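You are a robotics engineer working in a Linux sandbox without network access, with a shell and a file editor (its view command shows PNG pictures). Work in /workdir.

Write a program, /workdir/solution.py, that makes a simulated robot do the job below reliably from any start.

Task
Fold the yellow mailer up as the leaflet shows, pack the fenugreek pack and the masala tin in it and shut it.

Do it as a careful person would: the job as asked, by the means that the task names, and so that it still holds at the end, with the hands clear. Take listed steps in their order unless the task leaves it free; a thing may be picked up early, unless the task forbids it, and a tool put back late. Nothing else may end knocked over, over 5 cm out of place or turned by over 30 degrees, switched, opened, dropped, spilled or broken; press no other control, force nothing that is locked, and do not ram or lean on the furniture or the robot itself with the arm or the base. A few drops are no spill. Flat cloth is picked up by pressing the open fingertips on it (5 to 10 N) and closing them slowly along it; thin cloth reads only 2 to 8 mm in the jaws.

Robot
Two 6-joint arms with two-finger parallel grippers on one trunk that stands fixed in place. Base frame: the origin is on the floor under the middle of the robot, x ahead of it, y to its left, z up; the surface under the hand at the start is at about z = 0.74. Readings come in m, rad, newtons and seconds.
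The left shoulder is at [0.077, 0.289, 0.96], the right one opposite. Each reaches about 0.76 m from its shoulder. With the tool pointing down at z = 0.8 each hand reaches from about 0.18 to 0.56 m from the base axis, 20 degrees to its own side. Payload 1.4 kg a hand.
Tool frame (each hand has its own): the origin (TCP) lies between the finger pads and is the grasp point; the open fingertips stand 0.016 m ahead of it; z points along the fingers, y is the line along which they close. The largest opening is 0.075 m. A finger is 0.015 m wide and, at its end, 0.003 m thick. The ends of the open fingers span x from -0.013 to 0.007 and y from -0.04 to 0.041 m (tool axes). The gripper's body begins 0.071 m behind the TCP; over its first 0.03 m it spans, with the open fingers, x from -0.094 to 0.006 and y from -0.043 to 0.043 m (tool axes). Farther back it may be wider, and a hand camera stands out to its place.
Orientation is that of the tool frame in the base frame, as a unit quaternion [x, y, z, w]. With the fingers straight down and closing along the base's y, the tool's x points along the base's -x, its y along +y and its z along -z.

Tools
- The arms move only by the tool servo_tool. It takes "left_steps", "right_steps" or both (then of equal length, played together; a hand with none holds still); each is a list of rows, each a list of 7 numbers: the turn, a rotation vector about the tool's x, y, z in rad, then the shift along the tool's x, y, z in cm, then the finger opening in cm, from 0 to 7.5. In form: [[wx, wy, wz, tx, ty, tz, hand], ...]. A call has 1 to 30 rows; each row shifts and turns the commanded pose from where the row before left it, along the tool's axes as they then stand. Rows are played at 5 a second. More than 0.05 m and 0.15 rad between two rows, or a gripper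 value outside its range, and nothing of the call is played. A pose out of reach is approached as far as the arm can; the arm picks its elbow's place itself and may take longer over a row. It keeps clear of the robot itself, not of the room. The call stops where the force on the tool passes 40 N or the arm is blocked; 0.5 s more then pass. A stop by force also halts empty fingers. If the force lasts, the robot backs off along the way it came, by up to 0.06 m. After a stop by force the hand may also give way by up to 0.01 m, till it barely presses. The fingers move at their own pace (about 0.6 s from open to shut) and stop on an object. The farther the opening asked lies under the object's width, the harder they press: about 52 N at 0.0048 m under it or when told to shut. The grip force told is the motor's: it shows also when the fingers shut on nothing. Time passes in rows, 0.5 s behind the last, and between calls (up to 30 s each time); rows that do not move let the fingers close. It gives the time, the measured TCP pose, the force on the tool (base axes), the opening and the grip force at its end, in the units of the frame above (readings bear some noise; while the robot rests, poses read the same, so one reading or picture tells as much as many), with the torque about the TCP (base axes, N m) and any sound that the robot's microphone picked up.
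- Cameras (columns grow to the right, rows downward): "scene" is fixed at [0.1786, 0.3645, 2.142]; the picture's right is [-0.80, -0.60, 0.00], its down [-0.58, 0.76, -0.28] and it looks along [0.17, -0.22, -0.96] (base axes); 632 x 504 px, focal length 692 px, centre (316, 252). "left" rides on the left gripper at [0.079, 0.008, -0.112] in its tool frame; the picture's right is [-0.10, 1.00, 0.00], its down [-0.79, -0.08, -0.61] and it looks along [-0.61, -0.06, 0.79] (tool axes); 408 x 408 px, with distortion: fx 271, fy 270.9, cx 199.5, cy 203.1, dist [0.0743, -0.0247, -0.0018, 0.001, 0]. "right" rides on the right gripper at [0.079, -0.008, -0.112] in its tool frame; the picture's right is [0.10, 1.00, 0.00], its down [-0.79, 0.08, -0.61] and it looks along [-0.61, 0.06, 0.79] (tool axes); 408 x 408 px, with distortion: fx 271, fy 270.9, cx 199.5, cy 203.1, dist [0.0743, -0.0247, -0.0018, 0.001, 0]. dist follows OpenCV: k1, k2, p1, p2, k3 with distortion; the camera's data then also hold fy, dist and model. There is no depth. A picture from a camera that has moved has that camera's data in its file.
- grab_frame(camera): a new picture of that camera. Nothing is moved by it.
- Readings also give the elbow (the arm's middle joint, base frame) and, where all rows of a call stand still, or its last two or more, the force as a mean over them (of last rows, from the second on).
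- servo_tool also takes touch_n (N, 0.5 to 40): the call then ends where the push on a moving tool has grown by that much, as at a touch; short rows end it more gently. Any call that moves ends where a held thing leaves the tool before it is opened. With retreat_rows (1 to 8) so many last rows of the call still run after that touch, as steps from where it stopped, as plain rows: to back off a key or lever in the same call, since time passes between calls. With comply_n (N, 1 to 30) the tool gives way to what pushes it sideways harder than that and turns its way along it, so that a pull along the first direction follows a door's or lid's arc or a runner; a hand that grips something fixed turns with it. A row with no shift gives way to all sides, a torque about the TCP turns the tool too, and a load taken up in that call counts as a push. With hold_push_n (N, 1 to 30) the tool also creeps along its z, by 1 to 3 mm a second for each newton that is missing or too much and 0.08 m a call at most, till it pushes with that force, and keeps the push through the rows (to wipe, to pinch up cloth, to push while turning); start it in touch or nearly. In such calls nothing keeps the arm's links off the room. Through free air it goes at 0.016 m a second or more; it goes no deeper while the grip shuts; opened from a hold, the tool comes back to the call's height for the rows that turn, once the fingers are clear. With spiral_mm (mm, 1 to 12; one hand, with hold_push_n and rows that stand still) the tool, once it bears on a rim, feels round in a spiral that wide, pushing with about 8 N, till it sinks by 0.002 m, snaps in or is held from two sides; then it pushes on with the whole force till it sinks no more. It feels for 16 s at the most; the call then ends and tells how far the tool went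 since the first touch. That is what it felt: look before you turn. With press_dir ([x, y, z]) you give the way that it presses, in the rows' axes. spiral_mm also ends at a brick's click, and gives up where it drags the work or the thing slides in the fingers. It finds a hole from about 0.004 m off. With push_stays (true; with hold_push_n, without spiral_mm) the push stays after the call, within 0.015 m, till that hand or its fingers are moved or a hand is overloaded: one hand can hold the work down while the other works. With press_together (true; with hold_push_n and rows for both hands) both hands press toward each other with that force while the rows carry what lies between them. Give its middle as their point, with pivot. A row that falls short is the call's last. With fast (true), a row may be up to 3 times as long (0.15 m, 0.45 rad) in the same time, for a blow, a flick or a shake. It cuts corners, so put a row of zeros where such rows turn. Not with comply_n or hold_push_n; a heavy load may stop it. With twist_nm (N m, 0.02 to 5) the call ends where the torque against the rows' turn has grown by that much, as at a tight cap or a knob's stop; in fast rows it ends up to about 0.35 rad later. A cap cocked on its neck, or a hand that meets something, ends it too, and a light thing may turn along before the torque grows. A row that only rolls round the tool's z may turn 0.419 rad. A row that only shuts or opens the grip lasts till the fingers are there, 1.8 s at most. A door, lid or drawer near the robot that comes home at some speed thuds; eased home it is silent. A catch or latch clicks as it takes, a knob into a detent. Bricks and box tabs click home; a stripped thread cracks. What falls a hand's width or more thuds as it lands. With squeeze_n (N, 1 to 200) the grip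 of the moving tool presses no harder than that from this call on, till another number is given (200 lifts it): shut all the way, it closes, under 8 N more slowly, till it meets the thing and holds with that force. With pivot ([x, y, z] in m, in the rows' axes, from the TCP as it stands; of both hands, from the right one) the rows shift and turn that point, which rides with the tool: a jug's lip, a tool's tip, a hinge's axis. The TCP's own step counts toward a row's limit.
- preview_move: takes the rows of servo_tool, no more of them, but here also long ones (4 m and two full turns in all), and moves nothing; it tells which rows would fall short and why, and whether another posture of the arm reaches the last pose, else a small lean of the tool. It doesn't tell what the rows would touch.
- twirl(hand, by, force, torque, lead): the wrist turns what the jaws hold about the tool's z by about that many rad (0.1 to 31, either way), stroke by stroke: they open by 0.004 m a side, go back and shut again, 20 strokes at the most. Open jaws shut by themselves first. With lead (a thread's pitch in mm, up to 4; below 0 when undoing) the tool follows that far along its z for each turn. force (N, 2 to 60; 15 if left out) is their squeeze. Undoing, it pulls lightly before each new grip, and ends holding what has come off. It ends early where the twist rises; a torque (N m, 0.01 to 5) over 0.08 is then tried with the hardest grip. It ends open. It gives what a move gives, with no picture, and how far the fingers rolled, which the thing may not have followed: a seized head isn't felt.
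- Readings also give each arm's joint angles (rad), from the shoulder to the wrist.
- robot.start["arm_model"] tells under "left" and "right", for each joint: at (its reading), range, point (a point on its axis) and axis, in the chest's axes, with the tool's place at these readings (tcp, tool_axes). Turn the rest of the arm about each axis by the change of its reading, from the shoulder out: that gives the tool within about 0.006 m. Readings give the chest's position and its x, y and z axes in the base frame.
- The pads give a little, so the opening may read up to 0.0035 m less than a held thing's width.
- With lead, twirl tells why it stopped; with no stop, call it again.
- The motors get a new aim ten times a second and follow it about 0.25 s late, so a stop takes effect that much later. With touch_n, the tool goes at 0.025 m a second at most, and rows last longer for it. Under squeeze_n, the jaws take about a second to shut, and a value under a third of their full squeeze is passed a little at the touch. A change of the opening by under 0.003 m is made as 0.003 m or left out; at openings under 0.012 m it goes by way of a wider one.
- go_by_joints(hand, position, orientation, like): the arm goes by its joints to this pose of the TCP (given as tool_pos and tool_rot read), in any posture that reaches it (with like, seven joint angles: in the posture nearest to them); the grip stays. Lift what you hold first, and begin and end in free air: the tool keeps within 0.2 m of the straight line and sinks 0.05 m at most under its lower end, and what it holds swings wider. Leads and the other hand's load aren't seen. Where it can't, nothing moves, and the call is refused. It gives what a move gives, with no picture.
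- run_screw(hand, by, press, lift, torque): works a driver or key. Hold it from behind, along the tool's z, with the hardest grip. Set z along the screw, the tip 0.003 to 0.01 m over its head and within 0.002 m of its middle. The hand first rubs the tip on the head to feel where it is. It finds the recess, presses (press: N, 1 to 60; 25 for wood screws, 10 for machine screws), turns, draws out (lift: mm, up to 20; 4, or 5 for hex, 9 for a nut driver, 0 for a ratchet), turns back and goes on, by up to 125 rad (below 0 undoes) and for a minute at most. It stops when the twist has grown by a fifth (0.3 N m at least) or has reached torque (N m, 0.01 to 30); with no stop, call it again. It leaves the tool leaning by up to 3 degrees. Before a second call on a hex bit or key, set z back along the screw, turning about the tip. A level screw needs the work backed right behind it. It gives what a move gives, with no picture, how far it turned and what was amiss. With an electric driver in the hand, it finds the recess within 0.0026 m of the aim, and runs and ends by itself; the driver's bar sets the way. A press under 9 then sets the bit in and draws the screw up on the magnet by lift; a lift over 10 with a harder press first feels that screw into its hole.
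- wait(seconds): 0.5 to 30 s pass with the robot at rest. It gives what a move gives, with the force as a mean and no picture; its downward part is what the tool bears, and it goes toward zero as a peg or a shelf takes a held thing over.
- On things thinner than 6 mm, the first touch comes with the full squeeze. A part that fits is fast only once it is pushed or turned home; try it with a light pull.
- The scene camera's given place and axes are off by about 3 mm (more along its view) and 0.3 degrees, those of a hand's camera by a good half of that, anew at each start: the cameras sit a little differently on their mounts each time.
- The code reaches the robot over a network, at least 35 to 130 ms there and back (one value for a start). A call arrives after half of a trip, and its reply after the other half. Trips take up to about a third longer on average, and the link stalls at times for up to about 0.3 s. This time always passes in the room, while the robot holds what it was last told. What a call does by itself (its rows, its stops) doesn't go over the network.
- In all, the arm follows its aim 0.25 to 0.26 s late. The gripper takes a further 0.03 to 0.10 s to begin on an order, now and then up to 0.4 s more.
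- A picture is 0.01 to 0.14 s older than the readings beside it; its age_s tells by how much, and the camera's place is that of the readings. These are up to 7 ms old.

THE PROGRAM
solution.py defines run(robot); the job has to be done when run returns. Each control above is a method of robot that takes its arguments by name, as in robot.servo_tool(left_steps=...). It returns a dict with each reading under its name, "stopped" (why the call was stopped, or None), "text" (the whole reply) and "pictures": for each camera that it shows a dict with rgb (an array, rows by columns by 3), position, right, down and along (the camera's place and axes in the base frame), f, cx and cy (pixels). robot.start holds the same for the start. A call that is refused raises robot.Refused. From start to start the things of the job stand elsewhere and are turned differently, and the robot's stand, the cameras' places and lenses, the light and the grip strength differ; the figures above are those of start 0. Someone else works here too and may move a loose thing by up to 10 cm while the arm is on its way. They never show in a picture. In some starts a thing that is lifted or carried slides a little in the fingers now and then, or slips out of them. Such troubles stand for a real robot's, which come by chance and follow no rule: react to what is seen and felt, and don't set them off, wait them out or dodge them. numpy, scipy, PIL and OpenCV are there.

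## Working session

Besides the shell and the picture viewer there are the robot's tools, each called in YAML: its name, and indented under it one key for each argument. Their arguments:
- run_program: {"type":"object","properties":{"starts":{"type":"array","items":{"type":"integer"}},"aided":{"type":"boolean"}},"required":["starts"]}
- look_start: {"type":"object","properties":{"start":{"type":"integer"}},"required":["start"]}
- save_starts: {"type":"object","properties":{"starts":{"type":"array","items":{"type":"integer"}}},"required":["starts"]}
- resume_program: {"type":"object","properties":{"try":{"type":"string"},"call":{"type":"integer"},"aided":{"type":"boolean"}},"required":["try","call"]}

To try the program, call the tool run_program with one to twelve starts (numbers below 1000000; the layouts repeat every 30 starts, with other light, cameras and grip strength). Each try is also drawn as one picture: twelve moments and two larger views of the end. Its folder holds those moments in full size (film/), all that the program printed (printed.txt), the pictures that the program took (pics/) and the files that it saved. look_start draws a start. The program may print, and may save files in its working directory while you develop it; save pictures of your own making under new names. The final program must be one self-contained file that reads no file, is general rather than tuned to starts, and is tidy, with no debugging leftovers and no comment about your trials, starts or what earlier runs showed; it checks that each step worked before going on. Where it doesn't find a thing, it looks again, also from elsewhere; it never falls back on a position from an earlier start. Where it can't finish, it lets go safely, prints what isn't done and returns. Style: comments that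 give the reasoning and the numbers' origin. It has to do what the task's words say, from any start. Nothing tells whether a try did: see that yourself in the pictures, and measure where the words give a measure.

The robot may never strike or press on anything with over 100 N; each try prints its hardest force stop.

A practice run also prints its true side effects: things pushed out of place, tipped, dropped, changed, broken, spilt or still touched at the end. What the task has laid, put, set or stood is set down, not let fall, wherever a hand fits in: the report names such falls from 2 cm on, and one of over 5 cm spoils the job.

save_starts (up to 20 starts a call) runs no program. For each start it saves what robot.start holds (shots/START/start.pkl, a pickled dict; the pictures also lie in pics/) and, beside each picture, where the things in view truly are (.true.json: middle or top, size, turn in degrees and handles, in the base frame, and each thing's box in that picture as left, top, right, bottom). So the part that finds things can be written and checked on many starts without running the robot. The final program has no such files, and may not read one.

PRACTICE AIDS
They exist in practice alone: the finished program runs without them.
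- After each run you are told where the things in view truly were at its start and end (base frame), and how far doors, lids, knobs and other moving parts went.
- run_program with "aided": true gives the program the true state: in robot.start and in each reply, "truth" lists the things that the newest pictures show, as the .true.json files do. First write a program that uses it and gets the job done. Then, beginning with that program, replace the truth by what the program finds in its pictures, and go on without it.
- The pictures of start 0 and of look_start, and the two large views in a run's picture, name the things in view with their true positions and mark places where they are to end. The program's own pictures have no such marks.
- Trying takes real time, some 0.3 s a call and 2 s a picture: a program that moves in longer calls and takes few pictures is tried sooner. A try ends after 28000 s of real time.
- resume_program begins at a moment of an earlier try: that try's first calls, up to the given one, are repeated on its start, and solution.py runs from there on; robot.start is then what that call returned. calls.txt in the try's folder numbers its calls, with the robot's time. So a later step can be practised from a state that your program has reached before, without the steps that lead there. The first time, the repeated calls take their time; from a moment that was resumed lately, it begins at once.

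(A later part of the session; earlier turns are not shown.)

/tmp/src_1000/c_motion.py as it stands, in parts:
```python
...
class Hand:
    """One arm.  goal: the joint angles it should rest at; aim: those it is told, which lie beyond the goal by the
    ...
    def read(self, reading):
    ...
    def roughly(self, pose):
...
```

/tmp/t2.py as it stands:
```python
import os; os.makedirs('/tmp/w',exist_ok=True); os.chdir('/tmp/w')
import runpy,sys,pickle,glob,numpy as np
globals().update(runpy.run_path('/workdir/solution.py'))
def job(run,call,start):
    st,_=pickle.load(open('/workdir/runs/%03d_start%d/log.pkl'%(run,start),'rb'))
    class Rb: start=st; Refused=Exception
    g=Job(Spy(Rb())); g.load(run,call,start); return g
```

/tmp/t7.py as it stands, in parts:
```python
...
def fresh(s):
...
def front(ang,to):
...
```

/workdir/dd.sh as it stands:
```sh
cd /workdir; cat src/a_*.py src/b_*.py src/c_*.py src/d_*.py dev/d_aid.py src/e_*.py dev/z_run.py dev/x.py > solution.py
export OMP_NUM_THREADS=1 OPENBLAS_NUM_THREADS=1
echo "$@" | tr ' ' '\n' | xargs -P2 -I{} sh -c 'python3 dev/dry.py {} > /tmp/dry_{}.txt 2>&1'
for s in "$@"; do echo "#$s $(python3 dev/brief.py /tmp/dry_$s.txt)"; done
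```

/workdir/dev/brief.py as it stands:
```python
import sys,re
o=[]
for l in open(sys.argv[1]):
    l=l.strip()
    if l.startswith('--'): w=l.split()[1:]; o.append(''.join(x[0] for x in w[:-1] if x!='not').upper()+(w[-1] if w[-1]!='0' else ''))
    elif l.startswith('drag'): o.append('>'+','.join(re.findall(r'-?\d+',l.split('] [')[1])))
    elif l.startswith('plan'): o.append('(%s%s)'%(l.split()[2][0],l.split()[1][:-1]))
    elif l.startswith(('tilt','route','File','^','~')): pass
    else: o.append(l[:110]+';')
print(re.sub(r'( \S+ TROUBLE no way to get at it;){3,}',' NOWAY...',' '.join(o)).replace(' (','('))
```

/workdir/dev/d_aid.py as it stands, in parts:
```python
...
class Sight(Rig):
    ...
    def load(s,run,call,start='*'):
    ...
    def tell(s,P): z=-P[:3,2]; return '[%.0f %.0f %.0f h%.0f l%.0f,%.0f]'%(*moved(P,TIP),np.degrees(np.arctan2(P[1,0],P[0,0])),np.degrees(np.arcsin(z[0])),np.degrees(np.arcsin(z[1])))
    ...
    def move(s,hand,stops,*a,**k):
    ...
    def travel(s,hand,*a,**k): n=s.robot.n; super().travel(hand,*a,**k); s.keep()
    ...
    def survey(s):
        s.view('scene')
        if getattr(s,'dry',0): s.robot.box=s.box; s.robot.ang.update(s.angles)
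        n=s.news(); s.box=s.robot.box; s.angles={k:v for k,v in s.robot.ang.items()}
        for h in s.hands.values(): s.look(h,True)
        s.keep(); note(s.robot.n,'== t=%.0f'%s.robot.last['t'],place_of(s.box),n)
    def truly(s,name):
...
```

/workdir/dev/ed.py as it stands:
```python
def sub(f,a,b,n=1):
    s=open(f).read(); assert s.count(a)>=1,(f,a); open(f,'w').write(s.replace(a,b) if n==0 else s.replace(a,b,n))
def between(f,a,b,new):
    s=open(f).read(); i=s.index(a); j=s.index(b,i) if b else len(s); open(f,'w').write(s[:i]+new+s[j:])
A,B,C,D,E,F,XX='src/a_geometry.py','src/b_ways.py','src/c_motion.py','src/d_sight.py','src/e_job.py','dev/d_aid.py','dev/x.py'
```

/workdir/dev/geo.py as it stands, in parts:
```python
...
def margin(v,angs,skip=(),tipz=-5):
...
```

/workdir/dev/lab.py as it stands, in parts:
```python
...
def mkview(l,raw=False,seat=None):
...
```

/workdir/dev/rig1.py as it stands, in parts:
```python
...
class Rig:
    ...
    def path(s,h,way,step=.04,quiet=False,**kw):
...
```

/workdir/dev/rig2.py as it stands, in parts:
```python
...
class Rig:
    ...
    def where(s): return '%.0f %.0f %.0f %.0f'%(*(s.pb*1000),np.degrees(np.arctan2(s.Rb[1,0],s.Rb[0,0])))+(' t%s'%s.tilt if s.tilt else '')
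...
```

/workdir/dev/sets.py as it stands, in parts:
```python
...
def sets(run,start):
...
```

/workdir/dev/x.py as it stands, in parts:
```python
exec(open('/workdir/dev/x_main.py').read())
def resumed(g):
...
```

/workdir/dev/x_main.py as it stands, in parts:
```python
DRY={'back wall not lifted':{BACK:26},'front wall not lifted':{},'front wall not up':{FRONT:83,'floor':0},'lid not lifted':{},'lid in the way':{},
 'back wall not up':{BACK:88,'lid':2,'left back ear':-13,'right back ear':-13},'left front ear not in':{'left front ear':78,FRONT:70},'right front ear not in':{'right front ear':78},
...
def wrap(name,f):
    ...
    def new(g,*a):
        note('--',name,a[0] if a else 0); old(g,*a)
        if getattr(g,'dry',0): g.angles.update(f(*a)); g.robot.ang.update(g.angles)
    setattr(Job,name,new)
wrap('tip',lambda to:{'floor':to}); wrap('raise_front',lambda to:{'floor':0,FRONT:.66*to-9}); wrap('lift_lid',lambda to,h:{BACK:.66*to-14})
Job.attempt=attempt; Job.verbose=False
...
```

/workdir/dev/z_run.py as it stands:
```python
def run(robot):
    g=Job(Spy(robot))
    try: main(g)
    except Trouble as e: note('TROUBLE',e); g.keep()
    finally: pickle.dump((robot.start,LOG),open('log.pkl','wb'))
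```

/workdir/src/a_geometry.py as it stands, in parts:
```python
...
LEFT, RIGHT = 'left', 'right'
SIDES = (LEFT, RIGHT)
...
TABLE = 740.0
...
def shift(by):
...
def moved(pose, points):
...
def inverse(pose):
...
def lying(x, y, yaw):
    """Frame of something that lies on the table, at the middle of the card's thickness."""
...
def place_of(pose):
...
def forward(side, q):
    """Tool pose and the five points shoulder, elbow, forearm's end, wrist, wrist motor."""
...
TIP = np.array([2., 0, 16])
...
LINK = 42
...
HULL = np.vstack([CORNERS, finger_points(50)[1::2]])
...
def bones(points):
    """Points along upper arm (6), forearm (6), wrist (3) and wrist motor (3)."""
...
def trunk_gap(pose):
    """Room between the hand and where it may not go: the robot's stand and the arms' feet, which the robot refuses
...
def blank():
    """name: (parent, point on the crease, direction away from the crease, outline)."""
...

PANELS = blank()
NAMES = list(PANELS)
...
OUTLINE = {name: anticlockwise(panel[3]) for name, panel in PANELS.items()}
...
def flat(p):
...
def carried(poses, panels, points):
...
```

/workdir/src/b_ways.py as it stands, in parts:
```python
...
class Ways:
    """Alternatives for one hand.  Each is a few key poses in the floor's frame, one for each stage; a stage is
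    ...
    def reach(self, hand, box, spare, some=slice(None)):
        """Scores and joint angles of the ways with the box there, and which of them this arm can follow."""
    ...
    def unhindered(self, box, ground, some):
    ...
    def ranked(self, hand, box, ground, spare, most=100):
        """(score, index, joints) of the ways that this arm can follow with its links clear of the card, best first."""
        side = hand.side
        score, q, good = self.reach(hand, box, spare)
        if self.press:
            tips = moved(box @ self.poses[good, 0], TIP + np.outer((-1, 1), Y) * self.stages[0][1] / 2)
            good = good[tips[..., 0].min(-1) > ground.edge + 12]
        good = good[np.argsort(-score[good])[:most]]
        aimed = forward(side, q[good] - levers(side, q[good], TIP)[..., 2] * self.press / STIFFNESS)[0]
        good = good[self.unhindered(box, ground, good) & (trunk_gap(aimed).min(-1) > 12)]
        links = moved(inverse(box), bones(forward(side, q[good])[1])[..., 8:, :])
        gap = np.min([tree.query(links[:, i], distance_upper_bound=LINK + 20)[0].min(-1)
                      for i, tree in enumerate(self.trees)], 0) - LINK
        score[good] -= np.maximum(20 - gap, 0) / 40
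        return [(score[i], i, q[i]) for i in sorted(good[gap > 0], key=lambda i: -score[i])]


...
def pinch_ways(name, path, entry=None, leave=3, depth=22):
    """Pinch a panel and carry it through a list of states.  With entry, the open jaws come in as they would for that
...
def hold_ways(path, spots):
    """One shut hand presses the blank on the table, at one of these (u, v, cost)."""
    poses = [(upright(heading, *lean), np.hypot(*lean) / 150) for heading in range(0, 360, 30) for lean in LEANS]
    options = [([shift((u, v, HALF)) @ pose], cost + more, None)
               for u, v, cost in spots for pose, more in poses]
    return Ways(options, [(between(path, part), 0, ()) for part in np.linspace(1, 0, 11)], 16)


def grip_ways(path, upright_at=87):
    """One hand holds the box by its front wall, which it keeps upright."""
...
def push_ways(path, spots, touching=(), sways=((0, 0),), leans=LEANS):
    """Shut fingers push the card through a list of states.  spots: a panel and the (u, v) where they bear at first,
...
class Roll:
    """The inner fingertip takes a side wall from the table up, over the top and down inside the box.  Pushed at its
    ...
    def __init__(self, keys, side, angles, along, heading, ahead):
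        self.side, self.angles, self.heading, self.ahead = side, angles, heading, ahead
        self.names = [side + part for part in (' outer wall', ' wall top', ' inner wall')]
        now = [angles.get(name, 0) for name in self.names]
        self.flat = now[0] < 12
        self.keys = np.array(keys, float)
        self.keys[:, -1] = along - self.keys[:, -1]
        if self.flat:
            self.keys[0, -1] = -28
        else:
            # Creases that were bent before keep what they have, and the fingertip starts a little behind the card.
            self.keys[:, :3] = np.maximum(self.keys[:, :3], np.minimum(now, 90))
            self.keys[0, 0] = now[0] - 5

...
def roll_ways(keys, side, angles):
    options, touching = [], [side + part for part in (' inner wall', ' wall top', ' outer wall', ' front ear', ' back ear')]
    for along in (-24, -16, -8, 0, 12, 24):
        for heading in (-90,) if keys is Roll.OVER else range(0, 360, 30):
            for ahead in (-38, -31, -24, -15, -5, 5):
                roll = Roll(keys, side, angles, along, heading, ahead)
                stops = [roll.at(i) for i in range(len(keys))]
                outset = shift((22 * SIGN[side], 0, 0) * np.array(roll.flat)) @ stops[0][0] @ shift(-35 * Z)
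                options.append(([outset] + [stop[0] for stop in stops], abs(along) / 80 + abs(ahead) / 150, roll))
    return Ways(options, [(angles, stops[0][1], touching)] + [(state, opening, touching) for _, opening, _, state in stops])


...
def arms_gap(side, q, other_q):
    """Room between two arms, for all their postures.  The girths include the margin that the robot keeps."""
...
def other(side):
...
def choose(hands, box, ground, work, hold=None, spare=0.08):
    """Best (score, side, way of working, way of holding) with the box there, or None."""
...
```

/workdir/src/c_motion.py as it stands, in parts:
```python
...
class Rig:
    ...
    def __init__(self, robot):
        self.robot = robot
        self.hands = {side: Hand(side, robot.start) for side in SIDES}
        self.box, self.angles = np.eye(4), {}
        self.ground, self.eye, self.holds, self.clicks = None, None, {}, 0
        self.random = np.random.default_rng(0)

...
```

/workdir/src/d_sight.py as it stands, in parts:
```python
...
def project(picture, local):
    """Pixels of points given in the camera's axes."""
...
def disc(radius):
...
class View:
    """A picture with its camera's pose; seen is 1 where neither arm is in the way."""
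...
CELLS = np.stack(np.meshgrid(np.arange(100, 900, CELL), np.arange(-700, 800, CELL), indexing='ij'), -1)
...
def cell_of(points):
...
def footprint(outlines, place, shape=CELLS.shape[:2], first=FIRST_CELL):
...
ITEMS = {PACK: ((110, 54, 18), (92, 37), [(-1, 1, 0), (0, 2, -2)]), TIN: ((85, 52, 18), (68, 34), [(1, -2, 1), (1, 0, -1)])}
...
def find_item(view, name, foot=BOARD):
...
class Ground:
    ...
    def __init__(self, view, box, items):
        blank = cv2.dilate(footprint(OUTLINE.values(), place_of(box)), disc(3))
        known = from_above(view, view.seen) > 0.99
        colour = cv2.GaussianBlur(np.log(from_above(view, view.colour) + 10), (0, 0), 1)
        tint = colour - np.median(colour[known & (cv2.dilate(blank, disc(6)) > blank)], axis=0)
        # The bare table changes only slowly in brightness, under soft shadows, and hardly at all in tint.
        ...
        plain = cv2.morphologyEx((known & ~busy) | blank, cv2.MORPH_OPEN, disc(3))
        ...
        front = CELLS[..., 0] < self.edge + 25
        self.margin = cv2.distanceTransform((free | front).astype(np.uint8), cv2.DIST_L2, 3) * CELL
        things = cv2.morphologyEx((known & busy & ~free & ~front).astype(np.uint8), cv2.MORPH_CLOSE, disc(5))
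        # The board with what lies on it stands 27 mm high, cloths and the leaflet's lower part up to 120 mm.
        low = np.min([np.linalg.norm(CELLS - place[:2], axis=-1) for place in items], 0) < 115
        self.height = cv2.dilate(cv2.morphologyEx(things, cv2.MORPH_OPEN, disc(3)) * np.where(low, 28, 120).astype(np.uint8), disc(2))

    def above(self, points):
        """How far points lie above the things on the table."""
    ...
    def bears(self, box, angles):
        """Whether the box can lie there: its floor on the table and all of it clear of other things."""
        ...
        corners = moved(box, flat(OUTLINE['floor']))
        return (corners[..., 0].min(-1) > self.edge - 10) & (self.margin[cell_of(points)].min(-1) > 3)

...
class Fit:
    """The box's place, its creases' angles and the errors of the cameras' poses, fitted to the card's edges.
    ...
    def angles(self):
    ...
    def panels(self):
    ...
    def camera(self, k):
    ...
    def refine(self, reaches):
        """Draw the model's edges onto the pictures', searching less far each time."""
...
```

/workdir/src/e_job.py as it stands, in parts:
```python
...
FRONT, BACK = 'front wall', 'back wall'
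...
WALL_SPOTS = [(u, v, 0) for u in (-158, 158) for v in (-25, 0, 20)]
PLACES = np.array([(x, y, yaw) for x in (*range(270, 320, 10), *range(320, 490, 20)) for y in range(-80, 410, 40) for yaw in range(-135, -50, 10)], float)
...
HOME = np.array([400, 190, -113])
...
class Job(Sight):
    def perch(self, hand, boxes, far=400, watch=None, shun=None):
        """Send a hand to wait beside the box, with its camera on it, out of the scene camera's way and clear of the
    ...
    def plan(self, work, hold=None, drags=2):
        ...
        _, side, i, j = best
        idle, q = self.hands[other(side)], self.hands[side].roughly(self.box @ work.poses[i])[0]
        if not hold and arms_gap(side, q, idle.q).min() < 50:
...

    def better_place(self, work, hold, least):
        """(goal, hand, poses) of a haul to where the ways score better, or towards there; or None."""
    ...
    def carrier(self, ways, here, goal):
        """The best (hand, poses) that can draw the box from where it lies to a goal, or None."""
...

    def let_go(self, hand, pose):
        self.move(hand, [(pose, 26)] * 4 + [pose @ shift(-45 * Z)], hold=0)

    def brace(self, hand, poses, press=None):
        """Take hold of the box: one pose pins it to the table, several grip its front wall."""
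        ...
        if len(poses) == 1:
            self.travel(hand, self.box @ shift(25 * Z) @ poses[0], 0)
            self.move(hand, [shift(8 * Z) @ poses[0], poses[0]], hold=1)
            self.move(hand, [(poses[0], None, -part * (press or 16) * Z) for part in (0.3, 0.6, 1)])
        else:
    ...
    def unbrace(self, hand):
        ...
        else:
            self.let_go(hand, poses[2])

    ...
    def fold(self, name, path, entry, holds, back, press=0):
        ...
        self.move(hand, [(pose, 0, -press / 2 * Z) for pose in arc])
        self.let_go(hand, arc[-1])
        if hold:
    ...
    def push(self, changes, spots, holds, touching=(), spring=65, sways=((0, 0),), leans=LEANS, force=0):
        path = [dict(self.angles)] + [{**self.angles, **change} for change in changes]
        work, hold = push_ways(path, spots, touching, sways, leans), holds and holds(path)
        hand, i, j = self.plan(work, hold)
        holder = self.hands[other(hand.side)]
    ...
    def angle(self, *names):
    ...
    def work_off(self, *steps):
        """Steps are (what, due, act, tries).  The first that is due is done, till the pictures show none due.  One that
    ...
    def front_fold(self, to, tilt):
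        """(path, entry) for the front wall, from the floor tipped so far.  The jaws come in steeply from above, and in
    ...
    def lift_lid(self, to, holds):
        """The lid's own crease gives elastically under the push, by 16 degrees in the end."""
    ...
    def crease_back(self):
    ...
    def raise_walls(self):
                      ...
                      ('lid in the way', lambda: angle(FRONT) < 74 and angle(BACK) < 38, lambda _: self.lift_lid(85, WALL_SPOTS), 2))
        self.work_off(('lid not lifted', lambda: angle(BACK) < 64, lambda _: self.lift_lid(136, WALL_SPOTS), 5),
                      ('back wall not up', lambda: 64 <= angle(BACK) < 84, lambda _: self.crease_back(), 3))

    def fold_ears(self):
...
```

```bash
cd /workdir; cat > /tmp/t8.py <<'E'
exec(open('/tmp/t2.py').read())
g=job(90,415,14)
side=RIGHT; wing=side+' wing'; lid={BACK: 88, 'lid': 4, wing: 2}
work = roll_ways(Roll.OVER, side, {**g.angles, FRONT: 87, **lid}); hold = grip_ways([g.angles] + [stage[0] for stage in work.stages[2:]])
for yaw in (-55,-65,-75,-85,-95):
  print('yaw',yaw)
  for x in (400,440,480):
    o=[]
    for y in range(120,361,40):
        b=lying(x,y,yaw); W=[work.ranked(g.hands[s],b,g.ground,.13) for s in SIDES]; H=[hold.ranked(g.hands[s],b,g.ground,.13) for s in SIDES]
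        gap=max([min(arms_gap(LEFT,h[2][-1],at) for at in w[2]) for w in W[1][:4] for h in H[0][:20]],default=-99)
        o.append('%s%d/%d/%d g%3.0f'%('+' if g.ground.bears(b,g.angles) else ' ',len(work.reach(g.hands[RIGHT],b,.13)[2]),len(W[1]),len(H[0]),gap))
    print(x,' | '.join(o))
im=np.dstack([np.clip(g.ground.margin*8,0,255),g.ground.height*2,footprint(OUTLINE.values(),place_of(g.box))*0+footprint([OUTLINE['floor']],place_of(g.box))*255]).astype(np.uint8)[::-1,::-1]
cv2.imwrite('/workdir/v/a.png',np.hstack([cv2.resize(im,None,fx=2,fy=2),cv2.resize(cv2.imread('/workdir/runs/090_start14/film/11_858s.png'),(500,400))]))
E
ls runs/090_start14/film | tail -1; python3 /tmp/t8.py
```

```text
11_858s.png
yaw -55
400  12/0/23 g-99 |  12/0/23 g-99 |  11/1/23 g 26 |  8/2/23 g 28 | +2/2/28 g 15 | +0/0/33 g-99 | +0/0/38 g-99
440  11/0/24 g-99 |  11/2/24 g 28 |  10/9/24 g 28 | +5/5/24 g 28 | +0/0/26 g-99 | +0/0/32 g-99 | +0/0/38 g-99
480  8/4/24 g 29 |  8/8/24 g 29 | +5/5/24 g 29 | +0/0/24 g-99 | +0/0/25 g-99 | +0/0/31 g-99 | +0/0/36 g-99
yaw -65
400  12/0/24 g-99 |  12/0/24 g-99 |  11/0/24 g-99 |  8/0/30 g-99 | +1/0/36 g-99 | +0/0/40 g-99 | +0/0/41 g-99
440  12/0/24 g-99 |  12/0/24 g-99 |  10/2/24 g 28 |  4/2/30 g 26 | +0/0/36 g-99 | +0/0/41 g-99 | +0/0/41 g-99
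480  12/2/24 g 29 |  11/9/24 g 27 |  7/7/24 g 27 | +0/0/30 g-99 | +0/0/36 g-99 | +0/0/41 g-99 | +0/0/43 g-99
yaw -75
400  12/0/24 g-99 |  12/0/27 g-99 |  11/0/33 g-99 |  7/0/38 g-99 | +0/0/40 g-99 | +0/0/38 g-99 | +0/0/36 g-99
440  12/0/24 g-99 |  12/0/28 g-99 |  9/0/34 g-99 |  2/0/39 g-99 | +0/0/41 g-99 | +0/0/41 g-99 | +0/0/39 g-99
480  12/0/24 g-99 |  11/1/29 g 29 |  5/1/35 g 25 |  0/0/40 g-99 |  0/0/43 g-99 | +0/0/42 g-99 | +0/0/42 g-99
yaw -85
400  12/0/31 g-99 |  12/0/36 g-99 |  11/0/40 g-99 |  4/0/40 g-99 | +0/0/37 g-99 | +0/0/36 g-99 | +0/0/31 g-99
440  12/0/33 g-99 |  12/0/38 g-99 |  8/0/42 g-99 |  0/0/42 g-99 | +0/0/40 g-99 | +0/0/37 g-99 | +0/0/33 g-99
480  12/0/35 g-99 |  10/0/40 g-99 |  2/0/43 g-99 |  0/0/42 g-99 | +0/0/43 g-99 | +0/0/37 g-99 | +0/0/35 g-99
yaw -95
400  3/0/40 g-99 |  3/0/41 g-99 |  1/0/40 g-99 |  0/0/36 g-99 | +0/0/33 g-99 | +0/0/30 g-99 | +0/0/25 g-99
440  12/0/42 g-99 |  11/0/43 g-99 |  5/0/41 g-99 |  0/0/38 g-99 | +0/0/35 g-99 | +0/0/30 g-99 | +0/0/26 g-99
480  12/0/43 g-99 |  8/0/43 g-99 |  0/0/42 g-99 |  0/0/39 g-99 | +0/0/35 g-99 | +0/0/31 g-99 | +0/0/27 g-99
```

View /workdir/v/a.png

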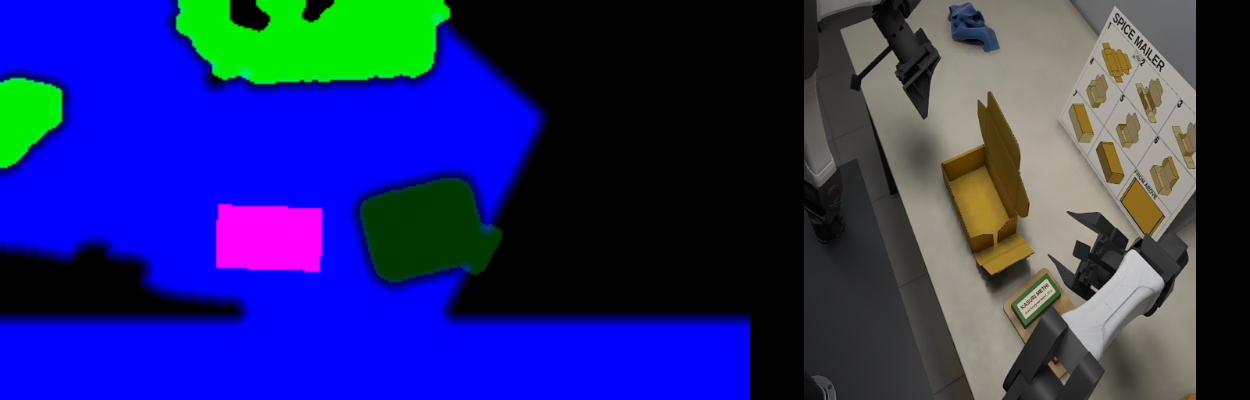

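```bash
cd /workdir; cat > /tmp/t8.py <<'E'
exec(open('/tmp/t2.py').read())
g=job(90,415,14)
side=RIGHT; wing=side+' wing'; lid={BACK: 88, 'lid': 4, wing: 2}
work = roll_ways(Roll.OVER, side, {**g.angles, FRONT: 87, **lid})
h=g.hands[RIGHT]
for yaw in (-55,-65,-75,-85,-95):
  print('yaw',yaw)
  for x in (360,400,440,480):
    o=[]
    for y in range(120,281,40):
        b=lying(x,y,yaw); sc,q,good=work.reach(h,b,.13)
        if not len(good): o.append('      -      '); continue
        links=moved(inverse(b),bones(forward(RIGHT,q[good])[1])[...,8:,:])
        G=np.array([t.query(links[:,i])[0] for i,t in enumerate(work.trees)])-LINK
        k=G.min((0,2)).argmax(); st,bn=np.unravel_index(G[:,k].argmin(),G[:,k].shape)
        o.append('%d g%3.0f s%2d b%2d'%(work.unhindered(b,g.ground,good).sum()>0,G[:,k].min(),st,bn+8))
    print(x,' | '.join(o))
E
python3 /tmp/t8.py
```

```text
yaw -55
360 0 g 56 s10 b17 | 0 g 57 s10 b17 | 0 g 57 s10 b17 | 0 g 59 s10 b17 | 1 g 60 s10 b17
400 0 g 56 s10 b17 | 0 g 56 s10 b17 | 1 g 57 s10 b17 | 1 g 58 s10 b17 | 1 g 59 s10 b17
440 0 g 56 s10 b17 | 1 g 56 s10 b17 | 1 g 57 s10 b17 | 1 g 58 s10 b17 |       -      
480 1 g 56 s10 b17 | 1 g 57 s10 b17 | 1 g 57 s10 b17 |       -       |       -      
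yaw -65
360 0 g 59 s10 b17 | 0 g 60 s10 b17 | 0 g 62 s10 b17 | 0 g 63 s10 b17 | 1 g 65 s10 b17
400 0 g 58 s10 b17 | 0 g 59 s10 b17 | 0 g 60 s10 b17 | 0 g 62 s10 b17 | 0 g 64 s10 b17
440 0 g 57 s10 b17 | 0 g 58 s10 b17 | 1 g 60 s10 b17 | 1 g 61 s10 b17 |       -      
480 1 g 57 s10 b17 | 1 g 58 s10 b17 | 1 g 59 s10 b17 |       -       |       -      
yaw -75
360 0 g 64 s11 b17 | 0 g 67 s11 b17 | 0 g 69 s10 b17 | 0 g 70 s11 b17 | 1 g 72 s11 b17
400 0 g 62 s10 b17 | 0 g 64 s10 b17 | 0 g 66 s10 b17 | 0 g 68 s10 b17 |       -      
440 0 g 61 s10 b17 | 0 g 63 s10 b17 | 0 g 64 s10 b17 | 0 g 66 s10 b17 |       -      
480 0 g 60 s10 b17 | 1 g 61 s10 b17 | 1 g 63 s10 b17 |       -       |       -      
yaw -85
360 0 g 51 s11 b17 | 0 g 54 s11 b17 | 1 g 56 s11 b17 | 0 g 59 s11 b17 |       -      
400 0 g 69 s11 b17 | 0 g 72 s11 b17 | 0 g 74 s11 b17 | 0 g 77 s11 b17 |       -      
440 0 g 67 s11 b17 | 0 g 69 s11 b17 | 0 g 72 s11 b17 |       -       |       -      
480 0 g 65 s10 b17 | 0 g 67 s11 b17 | 0 g 70 s11 b17 |       -       |       -      
yaw -95
360       -       |       -       |       -       |       -       |       -      
400 0 g 44 s11 b17 | 0 g 47 s11 b17 | 0 g 50 s11 b17 |       -       |       -      
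440 0 g 76 s11 b17 | 0 g 79 s11 b17 | 0 g 81 s11 b17 |       -       |       -      
480 0 g 73 s11 b17 | 0 g 76 s11 b17 |       -       |       -       |       -      
```

```bash
cd /workdir; cat > /tmp/t8.py <<'E'
exec(open('/tmp/t2.py').read())
for run,s in [(90,14),(90,13),(90,1),(90,10),(90,19)]+[(83,k) for k in (2,3,4,6,7,9,12,17)]:
    G=pickle.load(open('/workdir/runs/%03d_start%d/st/ground.pkl'%(run,s),'rb')); st=pickle.load(open('/workdir/runs/%03d_start%d/log.pkl'%(run,s),'rb'))[0]
    sys.path.insert(0,'/workdir'); from util import load
    tr=load(s)[1]; b=tr.get('bamboo board')
    if b is None: continue
    d=np.linalg.norm(CELLS-np.array(b['centre'][:2])*1000,axis=-1); hi=G['height']>100
    print(s,b.get('size'),'nearest tall %.0f'%d[hi].min(),(hi&(d<160)).sum(),'farthest low %.0f'%d[G['height']==28].max())
E
python3 /tmp/t8.py
```

```text
10 [0.14, 0.19, 0.009] nearest tall 201 0 farthest low 131
19 [0.14, 0.19, 0.009] nearest tall 117 180 farthest low 134
4 [0.14, 0.19, 0.009] nearest tall 203 0 farthest low 137
6 [0.14, 0.19, 0.009] nearest tall 180 0 farthest low 133
7 [0.14, 0.19, 0.009] nearest tall 262 0 farthest low 142
17 [0.14, 0.19, 0.009] nearest tall 239 0 farthest low 137
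```

```bash
cd /workdir; cat > /tmp/t8.py <<'E'
exec(open('/tmp/t2.py').read())
g=job(90,415,14)
side=RIGHT; wing=side+' wing'; lid={BACK: 88, 'lid': 4, wing: 2}
work = roll_ways(Roll.OVER, side, {**g.angles, FRONT: 87, **lid})
for p in ((440,200,-75),(440,160,-85),(400,240,-65)):
    pts=moved(lying(*p)@work.poses[3],HULL); a=g.ground.above(pts); i=np.unravel_index(a.argmin(),a.shape); print(i,pts[i],a[i],g.ground.height[cell_of(pts[i])])
print([g.truly(n)[:2,3] for n in ITEMS])
L=pickle.load(open('/workdir/runs/090_start14/log.pkl','rb'))[1]
l=L[1]; H={h:Hand(h,l[2]) for h in SIDES}; v=View(l[3]['pictures']['scene'],H.values()); print([find_item(v,n) for n in ITEMS])
E
python3 /tmp/t8.py
```

```text
(np.int64(11), np.int64(51)) [453.7  70.5 759.2] -8.799567353359407 28
(np.int64(11), np.int64(51)) [431.   30.1 759.2] -8.799567353359407 28
(np.int64(1), np.int64(51)) [454.9  26.9 769.3] 1.2693691933282025 28
[array([427.,   4.]), array([450., -87.])]
[(0.5710583925247192, array([428.,   0.,  12.])), (0.6624079942703247, array([448., -92.,  18.]))]
```

```bash
cd /workdir; cat > /tmp/t8.py <<'E'
exec(open('/tmp/t2.py').read())
g=job(90,415,14); self=g
side=RIGHT; wing=side+' wing'; lid={BACK: 88, 'lid': 4, wing: 2}
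work = roll_ways(Roll.OVER, side, {**g.angles, FRONT: 87, **lid}); hold = grip_ways([g.angles] + [stage[0] for stage in work.stages[2:]])
start=place_of(g.box); held = {**self.angles, FRONT: max(self.angle(FRONT), 80)}; ways = pinch_ways(FRONT, [self.angles, held], held)
here = {side: ways.ranked(hand, self.box, self.ground, 0.08, 999) for side, hand in self.hands.items()}; print({k:len(v) for k,v in here.items()})
places = PLACES[self.ground.bears(lying(*PLACES.T), self.angles)]
toll = sum(np.linalg.norm((places - to) * (1, 1, 3), axis=1) for to in (start, HOME)) / 500
hope = [max(work.hope(hand, lying(*place), self.ground) for hand in self.hands.values()) for place in places] - toll
for i in np.argsort(-hope)[:22]:
    found = choose(self.hands, lying(*places[i]), self.ground, work, hold, 0.13)
    print(places[i],'%.1f'%hope[i],found and found[:2],found and bool(self.carrier(ways,here,places[i])))
E
python3 /tmp/t8.py
```

```text
{'left': 73, 'right': 9}
[440. 280. -95.] 1.2 None None
[460. 280. -95.] 1.2 None None
[440. 320. -95.] 1.1 None None
[420. 320. -85.] 1.1 None None
[400. 320. -85.] 1.1 None None
[460. 320. -95.] 1.1 None None
[440. 320. -85.] 1.1 None None
[380. 320. -85.] 1.0 None None
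[480. 320. -95.] 1.0 None None
[ 480.  320. -105.] 1.0 None None
[420. 280. -95.] 1.0 None None
[460. 320. -85.] 1.0 None None
[440. 360. -95.] 0.9 None None
[420. 360. -85.] 0.9 None None
[400. 360. -85.] 0.9 None None
[460. 360. -95.] 0.9 None None
[440. 360. -85.] 0.9 None None
[380. 360. -85.] 0.9 None None
[460. 360. -85.] 0.9 None None
[ 480.  360. -105.] 0.9 None None
[480. 360. -95.] 0.9 None None
[480. 320. -85.] 0.9 None None
```

```bash
cd /workdir; cat > /tmp/e.py <<'E'
exec(open('dev/ed.py').read())
between(E,"    def let_go(self","    def brace(",'''    def let_go(self, hand, pose, aside=0):
        """A wall that springs back against a finger would ride up with it, so the jaws can open more to the front."""
        pose = shift(-aside * Y) @ pose
        self.move(hand, [(pose, 26 + 1.8 * aside)] * 4 + [pose @ shift(-45 * Z)], hold=0)

''')
sub(E,"self.let_go(hand, poses[2])","self.let_go(hand, poses[2], 10)")
sub(E,"self.let_go(hand, arc[-1])","self.let_go(hand, arc[-1], 10 * (name == FRONT))")
sub(E,'''            self.travel(hand, self.box @ shift(25 * Z) @ poses[0], 0)
            self.move(hand, [shift(8 * Z) @ poses[0], poses[0]], hold=1)
''','''            rise = max(61.5 - moved(poses[0], TIP)[1], 0) * np.tan(np.radians(min(self.angle('floor'), 50)))
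            self.travel(hand, self.box @ shift((25 + rise) * Z) @ poses[0], 0)
            self.move(hand, [shift(8 * Z) @ poses[0], poses[0]], step=12, hold=1)
            self.angles['floor'] *= rise == 0
''')
sub(E,'''        path = [dict(self.angles)] + [{**self.angles, **change} for change in changes]
        work, hold = push_ways(path, spots, touching, sways, leans), holds and holds(path)
''','''        path = [{**self.angles, **({'floor': 0} if holds else {}), **change} for change in [{}] + changes]
        work, hold = push_ways(path, spots, touching, sways, leans), holds and holds([self.angles] * (self.angle('floor') > 0) + path)
''')
sub(B,"return Ways(options, [(between(path, part), 0, ()) for part in np.linspace(1, 0, 11)], 16)","""touching = ['floor'] + [side + part for side in SIDES for part in WALL_PARTS]
    return Ways(options, [(between(path, part), 0, touching) for part in np.linspace(1, 0, 11)], 16)""")
sub(A,"PANELS = blank()","WALL_PARTS = (' outer wall', ' wall top', ' inner wall')\nPANELS = blank()")
sub(B,"for part in (' outer wall', ' wall top', ' inner wall')]","for part in WALL_PARTS]")
sub(B,"for part in (' inner wall', ' wall top', ' outer wall', ' front ear', ' back ear')]","for part in (*WALL_PARTS, ' front ear', ' back ear')]")
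sub(B,"score[good] -= np.maximum(20 - gap, 0) / 40","score[good] -= 0.9 * (np.maximum(20 - gap, 0) / 20) ** 2")
sub(C,"self.box, self.angles = np.eye(4), {}","self.box, self.angles = np.eye(4), dict.fromkeys(NAMES, 0)")
between(E,"        idle, q = self.hands[other(side)]","    def better_place(",'''        first, poses = (other(side), hold.poses[j]) if hold else (side, work.poses[i])
        idle, q = self.hands[other(first)], self.hands[first].roughly(self.box @ poses)[0]
        if arms_gap(first, q, idle.q).min() < (35 if hold else 50):
            self.perch(idle, [self.box], shun=q)
        return self.hands[side], i, j

''')
between(E,"        hope = [max(work.hope","            found = choose(",'''        hopes = np.array([[work.hope(hand, lying(*place), self.ground) for place in places] for hand in self.hands.values()]) - toll
        likely = [i for i in dict.fromkeys(np.argsort(-hopes).T.ravel()) if hopes[:, i].max() > -9]
        best, worth = None, -9
        for count, i in enumerate(likely[:30 if least > -9 else 150]):
            if best and count >= 30:
                break
''')
sub(D,"for place in items], 0) < 115","for place in items], 0) < 135")
sub(D,"        self.height = cv2.dilate(","        self.roof = np.where(self.margin > 3, -99, np.where(low, 42, 999))\n        self.height = cv2.dilate(")
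sub(D,"self.margin = cv2.distanceTransform","margin = cv2.distanceTransform"); sub(D,"np.where(self.margin > 3","np.where(margin > 3")
sub(D,"(self.margin[cell_of(points)].min(-1) > 3)","(points[..., 2] - TABLE > self.roof[cell_of(points)]).all(-1)")
sub(E,'''        self.work_off(('lid not lifted', lambda: angle(BACK) < 64, lambda _: self.lift_lid(136, WALL_SPOTS), 5),
                      ('back wall not up', lambda: 64 <= angle(BACK) < 84, lambda _: self.crease_back(), 3))
''','''        self.work_off(('lid not lifted', lambda: angle(BACK) < 64, lambda _: self.lift_lid(136, WALL_SPOTS), 5))
        with suppress(Trouble):
            self.work_off(('back wall not up', lambda: angle(BACK) < 83, lambda _: self.crease_back(), 2))
''')
sub(F,"s.angles={k:v for k,v in s.robot.ang.items()}","s.angles={**dict.fromkeys(NAMES,0),**s.robot.ang}")
sub('dev/x_main.py',"wrap('raise_front',lambda to:{'floor':0,FRONT:.66*to-9}); wrap('lift_lid',lambda to,h:{BACK:.66*to-14})","wrap('raise_front',lambda to:{'floor':26,FRONT:.66*to-11}); wrap('lift_lid',lambda to,h:{'floor':0,BACK:.66*to-14})")
sub('dev/x_main.py',"g.angles.update(f(*a)); g.robot","g.angles.update(f(*a)); g.angles['floor']=g.angle(BACK)*(g.angle('floor')>0)*(name=='tip' or g.angle(BACK)<35); g.robot")
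sub('dev/x_main.py',"'front wall not up':{FRONT:83,'floor':0},","'front wall not up':{},")
E
python3 /tmp/e.py; (time W=1 sh dd.sh 1 10 13 14 19 29 8 9) 2>&1 | sed -E 's/ engaged -0.5 53.8; levered//; s/ 53.8;//; s/(FW[LU]|LL)[0-9]? //g; s/s sim.*//' | cut -c1-430
```

```text
#1 BWL(l1.9)(l1.9) 62 T26(l1.9) R120(r1.4) R140 >360,200,-105(r1.9) L136(r0.5) BWU(r0.7) dry ok 209 
#10 BWL(l1.9)(l1.9) 62 T26(l1.9) R120(l1.7) R140 >400,200,-115(r1.9) L136(r0.5) BWU(r0.8) dry ok 193 
#13 BWL(l1.9)(l1.9) 42 L85(r1.3) T42.1(l1.9) R100 >320,240,-92(l1.5) R140 TROUBLE no way to get at it; R135 TROUBLE no way to get at it; R130 TROUBLE no way to get at it; R140 TROUBLE no way to get at it; R135 TROUBLE no way to get at it; R130 TROUBLE no way to get at it; TROUBLE front wall not up 180 
#14 BWL(l1.9)(l1.9) 62 T26(l1.9) R120(l1.5) R140 >420,280,-115(r1.8) L136 >400,280,-115(r0.1) BWU(r0.5) dry ok 218 
#19 BWL(l1.9)(l1.9) 52 L85(r0.9) T42.1(l1.9) R120(l1.8) R140 >400,160,-115(r1.9) L136(r1.4) BWU(r0.9) dry ok 267 
#29 BWL(l1.9)(l1.9) 42 L85(r0.3) T42.1(l1.9) R100(r1.1) R140 TROUBLE no way to get at it; R135 TROUBLE no way to get at it; R130 TROUBLE no way to get at it; R140 TROUBLE no way to get at it; R135 TROUBLE no way to get at it; R130 TROUBLE no way to get at it; TROUBLE front wall not up 166 
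#8 BWL(l1.9)(l1.8) 62 T26(l1.9) R120(l1.7) R140 >400,200,-115(r1.9) L136(r0.4) BWU(r0.8) dry ok 245 
#9 BWL(l1.9)(l1.8) 62 T26(r2.0) R120(l1.4) R140(r1.9) L136(r-0.0) BWU(r0.9) dry ok 204 

real	1m29.679s
user	2m47.008s
sys	0m5.388s
```

```bash
cd /workdir; cat > /tmp/t8.py <<'E'
exec(open('/tmp/t7.py').read().split("if __name__")[0])
for s,p in ((29,None),(13,(320,240,-92))):
    g=self=fresh(s); g.angles.update({BACK:42,FRONT:55})
    if p: g.box=lying(*p)
    held = {**self.angles, FRONT: 80}; ways = pinch_ways(FRONT, [self.angles, held], held)
    here = {side: ways.ranked(hand, self.box, self.ground, 0.08, 999) for side, hand in self.hands.items()}; print(s,{k:len(v) for k,v in here.items()},[len(ways.reach(h,g.box,.08)[2]) for h in g.hands.values()])
    places = PLACES[self.ground.bears(lying(*PLACES.T), self.angles)]; print(len(places),places.max(0),places.min(0))
    for to in (140,130,120):
        w=pinch_ways(FRONT,*g.front_fold(to,0)); R=[(round(float(c[0]),1),*map(int,p)) for p in places if (c:=choose(g.hands,lying(*p),g.ground,w,None,.13))]
        print(to,choose(g.hands,g.box,g.ground,w),len(R),sorted(R)[::-1][:5])
    h=g.hands[RIGHT]; P=g.box@ways.poses; q,m=h.roughly(P); t=trunk_gap(P); i=np.minimum(m,.08+(t-5)/120).min(1).argmax(); print((m[i]*100).round(),t[i].round(),g.tell(ways.poses[i,0]))
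E
python3 /tmp/t8.py
```

```text
29 {'left': 0, 'right': 0} [0, 0]
337 [400. 400. -55.] [ 270.   40. -135.]
140 None 38 [(1.9, 380, 120, -125), (1.9, 380, 80, -125), (1.8, 380, 200, -95), (1.8, 380, 160, -95), (1.8, 380, 120, -135)]
130 None 223 [(2.0, 400, 400, -135), (2.0, 380, 400, -135), (1.9, 400, 400, -125), (1.9, 400, 360, -135), (1.9, 400, 320, -55)]
120 None 232 [(2.0, 400, 400, -125), (2.0, 400, 400, -135), (2.0, 400, 360, -135), (2.0, 400, 320, -55), (2.0, 400, 320, -125)]
[88. 93. 98. 98. 98. 98. 98.] [-11. -22.  -1.  -1.  -1.  -1.  -1.] [86 -96 69 h6 l30,-9]
13 {'left': 0, 'right': 0} [0, 0]
434 [420. 400. -55.] [ 270.   40. -135.]
140 None 13 [(1.6, 380, 240, -95), (1.5, 420, 160, -135), (1.4, 400, 160, -135), (1.4, 360, 240, -95), (1.4, 360, 160, -125)]
130 None 271 [(2.0, 380, 400, -135), (2.0, 360, 400, -135), (2.0, 360, 360, -135), (2.0, 340, 400, -135), (2.0, 340, 360, -135)]
120 None 283 [(2.0, 400, 360, -135), (2.0, 400, 280, -55), (2.0, 400, 280, -135), (2.0, 400, 240, -135), (2.0, 380, 400, -125)]
[63. 44. 35. 35. 35. 35. 35.] [-10. -10.  11.  11.  11.  11.  11.] [-22 -96 69 h6 l30,-9]
```

```bash
cd /workdir; cat > /tmp/e.py <<'E'
exec(open('dev/ed.py').read())
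between(E,"        standing, start = self.angle(FRONT) >= 36","        places = places[self.ground.bears",'''        start, held = place_of(self.box), {**self.angles, FRONT: max(self.angle(FRONT), 80)}
        for gripped in (True, False)[self.angle(FRONT) < 36:]:
            ways = pinch_ways(FRONT, [self.angles, held], held) if gripped else \\
                hold_ways([self.angles] * 2, [(u, 95 * (self.angle('floor') > 8), abs(u) / 250) for u in (-50, 0, 50)])
            here = {side: ways.ranked(hand, self.box, self.ground, 0.08, 999) for side, hand in self.hands.items()}
            if any(here.values()):
                break
        # A fingertip pressed on the floor cannot turn the blank.
        places = PLACES if gripped else np.unique(PLACES * (1, 1, 0) + start * Z, axis=0)
''')
E
python3 /tmp/e.py; (time sh dd.sh 13 29) 2>&1 | sed -E 's/ engaged -0.5 53.8; levered//; s/ 53.8;//; s/(FW[LU]|LL)[0-9]? //g' | cut -c1-830
```

```text
#13 Traceback(most recent call last):; try: G['main'](g); ok='dry ok'; self.work_off(*(fold_in(side, wall) for side in SIDES for wall in(FRONT, BACK))); self.attempt(what, act, tried[what] - 1); return f'{name} not in', lambda: self.angle(name) < 74, lambda attempt: self.ear(side, wall, 5 * attempt), 4; self.push(changes, spots, pins(FLOOR_SPOTS + [(-s * 125, v, 0.5) for v in(-20, 10)]),(), 60, sways); work, hold = push_ways(path, spots, touching, sways, leans), holds and holds([self.angles] *(self.angle('floo; TypeError: can't multiply sequence by non-int of type 'numpy.bool';
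#29 Traceback(most recent call last):; try: G['main'](g); ok='dry ok'; self.work_off(*(fold_in(side, wall) for side in SIDES for wall in(FRONT, BACK))); self.attempt(what, act, tried[what] - 1); return f'{name} not in', lambda: self.angle(name) < 74, lambda attempt: self.ear(side, wall, 5 * attempt), 4; self.push(changes, spots, pins(FLOOR_SPOTS + [(-s * 125, v, 0.5) for v in(-20, 10)]),(), 60, sways); work, hold = push_ways(path, spots, touching, sways, leans), holds and holds([self.angles] *(self.angle('floo; TypeError: can't multiply sequence by non-int of type 'numpy.bool';

real	0m23.993s
user	0m39.965s
sys	0m1.256s
```

```bash
cd /workdir; python3 - <<'E'
exec(open('dev/ed.py').read())
sub(E,"holds([self.angles] * (self.angle('floor') > 0) + path)","holds([self.angles] + path if self.angle('floor') else path)")
E
cat > /tmp/t9.py <<'E'
exec(open('/workdir/dev/sets.py').read())
PC=np.vstack([flat(OUTLINE[n]) for n in NAMES]); CP=np.concatenate([np.full(len(OUTLINE[n]),i) for i,n in enumerate(NAMES)])
def sil(f,k):
    v=f.views[k]; px=project(v.picture,moved(inverse(f.camera(k)),carried(f.panels(),CP,PC))); m=np.zeros(v.seen.shape,np.uint8)
    for i in range(len(NAMES)): cv2.fillConvexPoly(m,np.round(px[CP==i]*16).astype(np.int32),1,shift=4)
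    return m
for run,s in [(90,k) for k in (1,10,13,14,19)]+[(83,k) for k in (2,3,4,6,7,9,12,17)]+[(76,k) for k in (0,5,8,21)]:
    S=sets(run,s); R=[[],[],[]]
    for d in S[::4]:
        V=[mkview(l) for l in d['L']]
        f=Fit(V,place_of(d['box']),d['ang'],[8,8,3,.1]+[1]*(len(NAMES)-1)).refine((16,10,8,6,4,3,2,2))
        for k,v in enumerate(V):
            m=sil(f,k); a=(cv2.erode(m,disc(2))>0)&(v.seen>.5); b=(cv2.dilate(m,disc(15))>cv2.dilate(m,disc(3)))&(v.seen>.5)
            if a.sum()>50: R[k].append(np.r_[np.percentile(v.yellow[a],(5,50)),np.percentile(v.yellow[b],(50,90))])
    print(run,s,*[(np.median(r,0)*100).round().astype(int) for r in R])
E
python3 /tmp/t9.py
```

```text
90 1 [51 59  0  0] [51 63  2  2] [50 66  4  5]
90 10 [53 67  9 11] [51 58  5  8] [53 71 12 13]
90 13 [50 62  7  8] [48 62 11 13] [45 57 15 17]
90 14 [46 63 10 11] [44 56  8 21] [42 57  6  7]
90 19 [48 62  2  3] [48 66  8  8] [56 66  4  5]
83 2 [53 64  9 21] [47 62  7 16] [53 67 10 16]
83 3 [52 67 16 17] [56 67  5 11] [54 68 13 16]
83 4 [55 61  7  8] [47 65 17 20] [51 63  8 10]
83 6 [64 68 11 12] [51 67  7  9] [58 67  9 11]
83 7 [46 60 15 16] [45 64 16 18] [46 65 17 19]
83 9 [45 54  0  0] [49 61  0  0] [50 62  0  4]
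83 12 [54 65 12 12] [49 66 17 19] [44 62 15 18]
83 17 [54 65  6  7] [56 67  8 12] [54 68 10 12]
76 0 [52 64  6  7] [55 65  2  4] [49 63  6  7]
76 5 [61 66  6  8] [59 64  0  1] [64 68 18 20]
76 8 [62 68 11 12] [65 70 11 12] [61 66 10 13]
76 21 [56 62  5  6] [56 61  2  5] [59 64  6  7]
```

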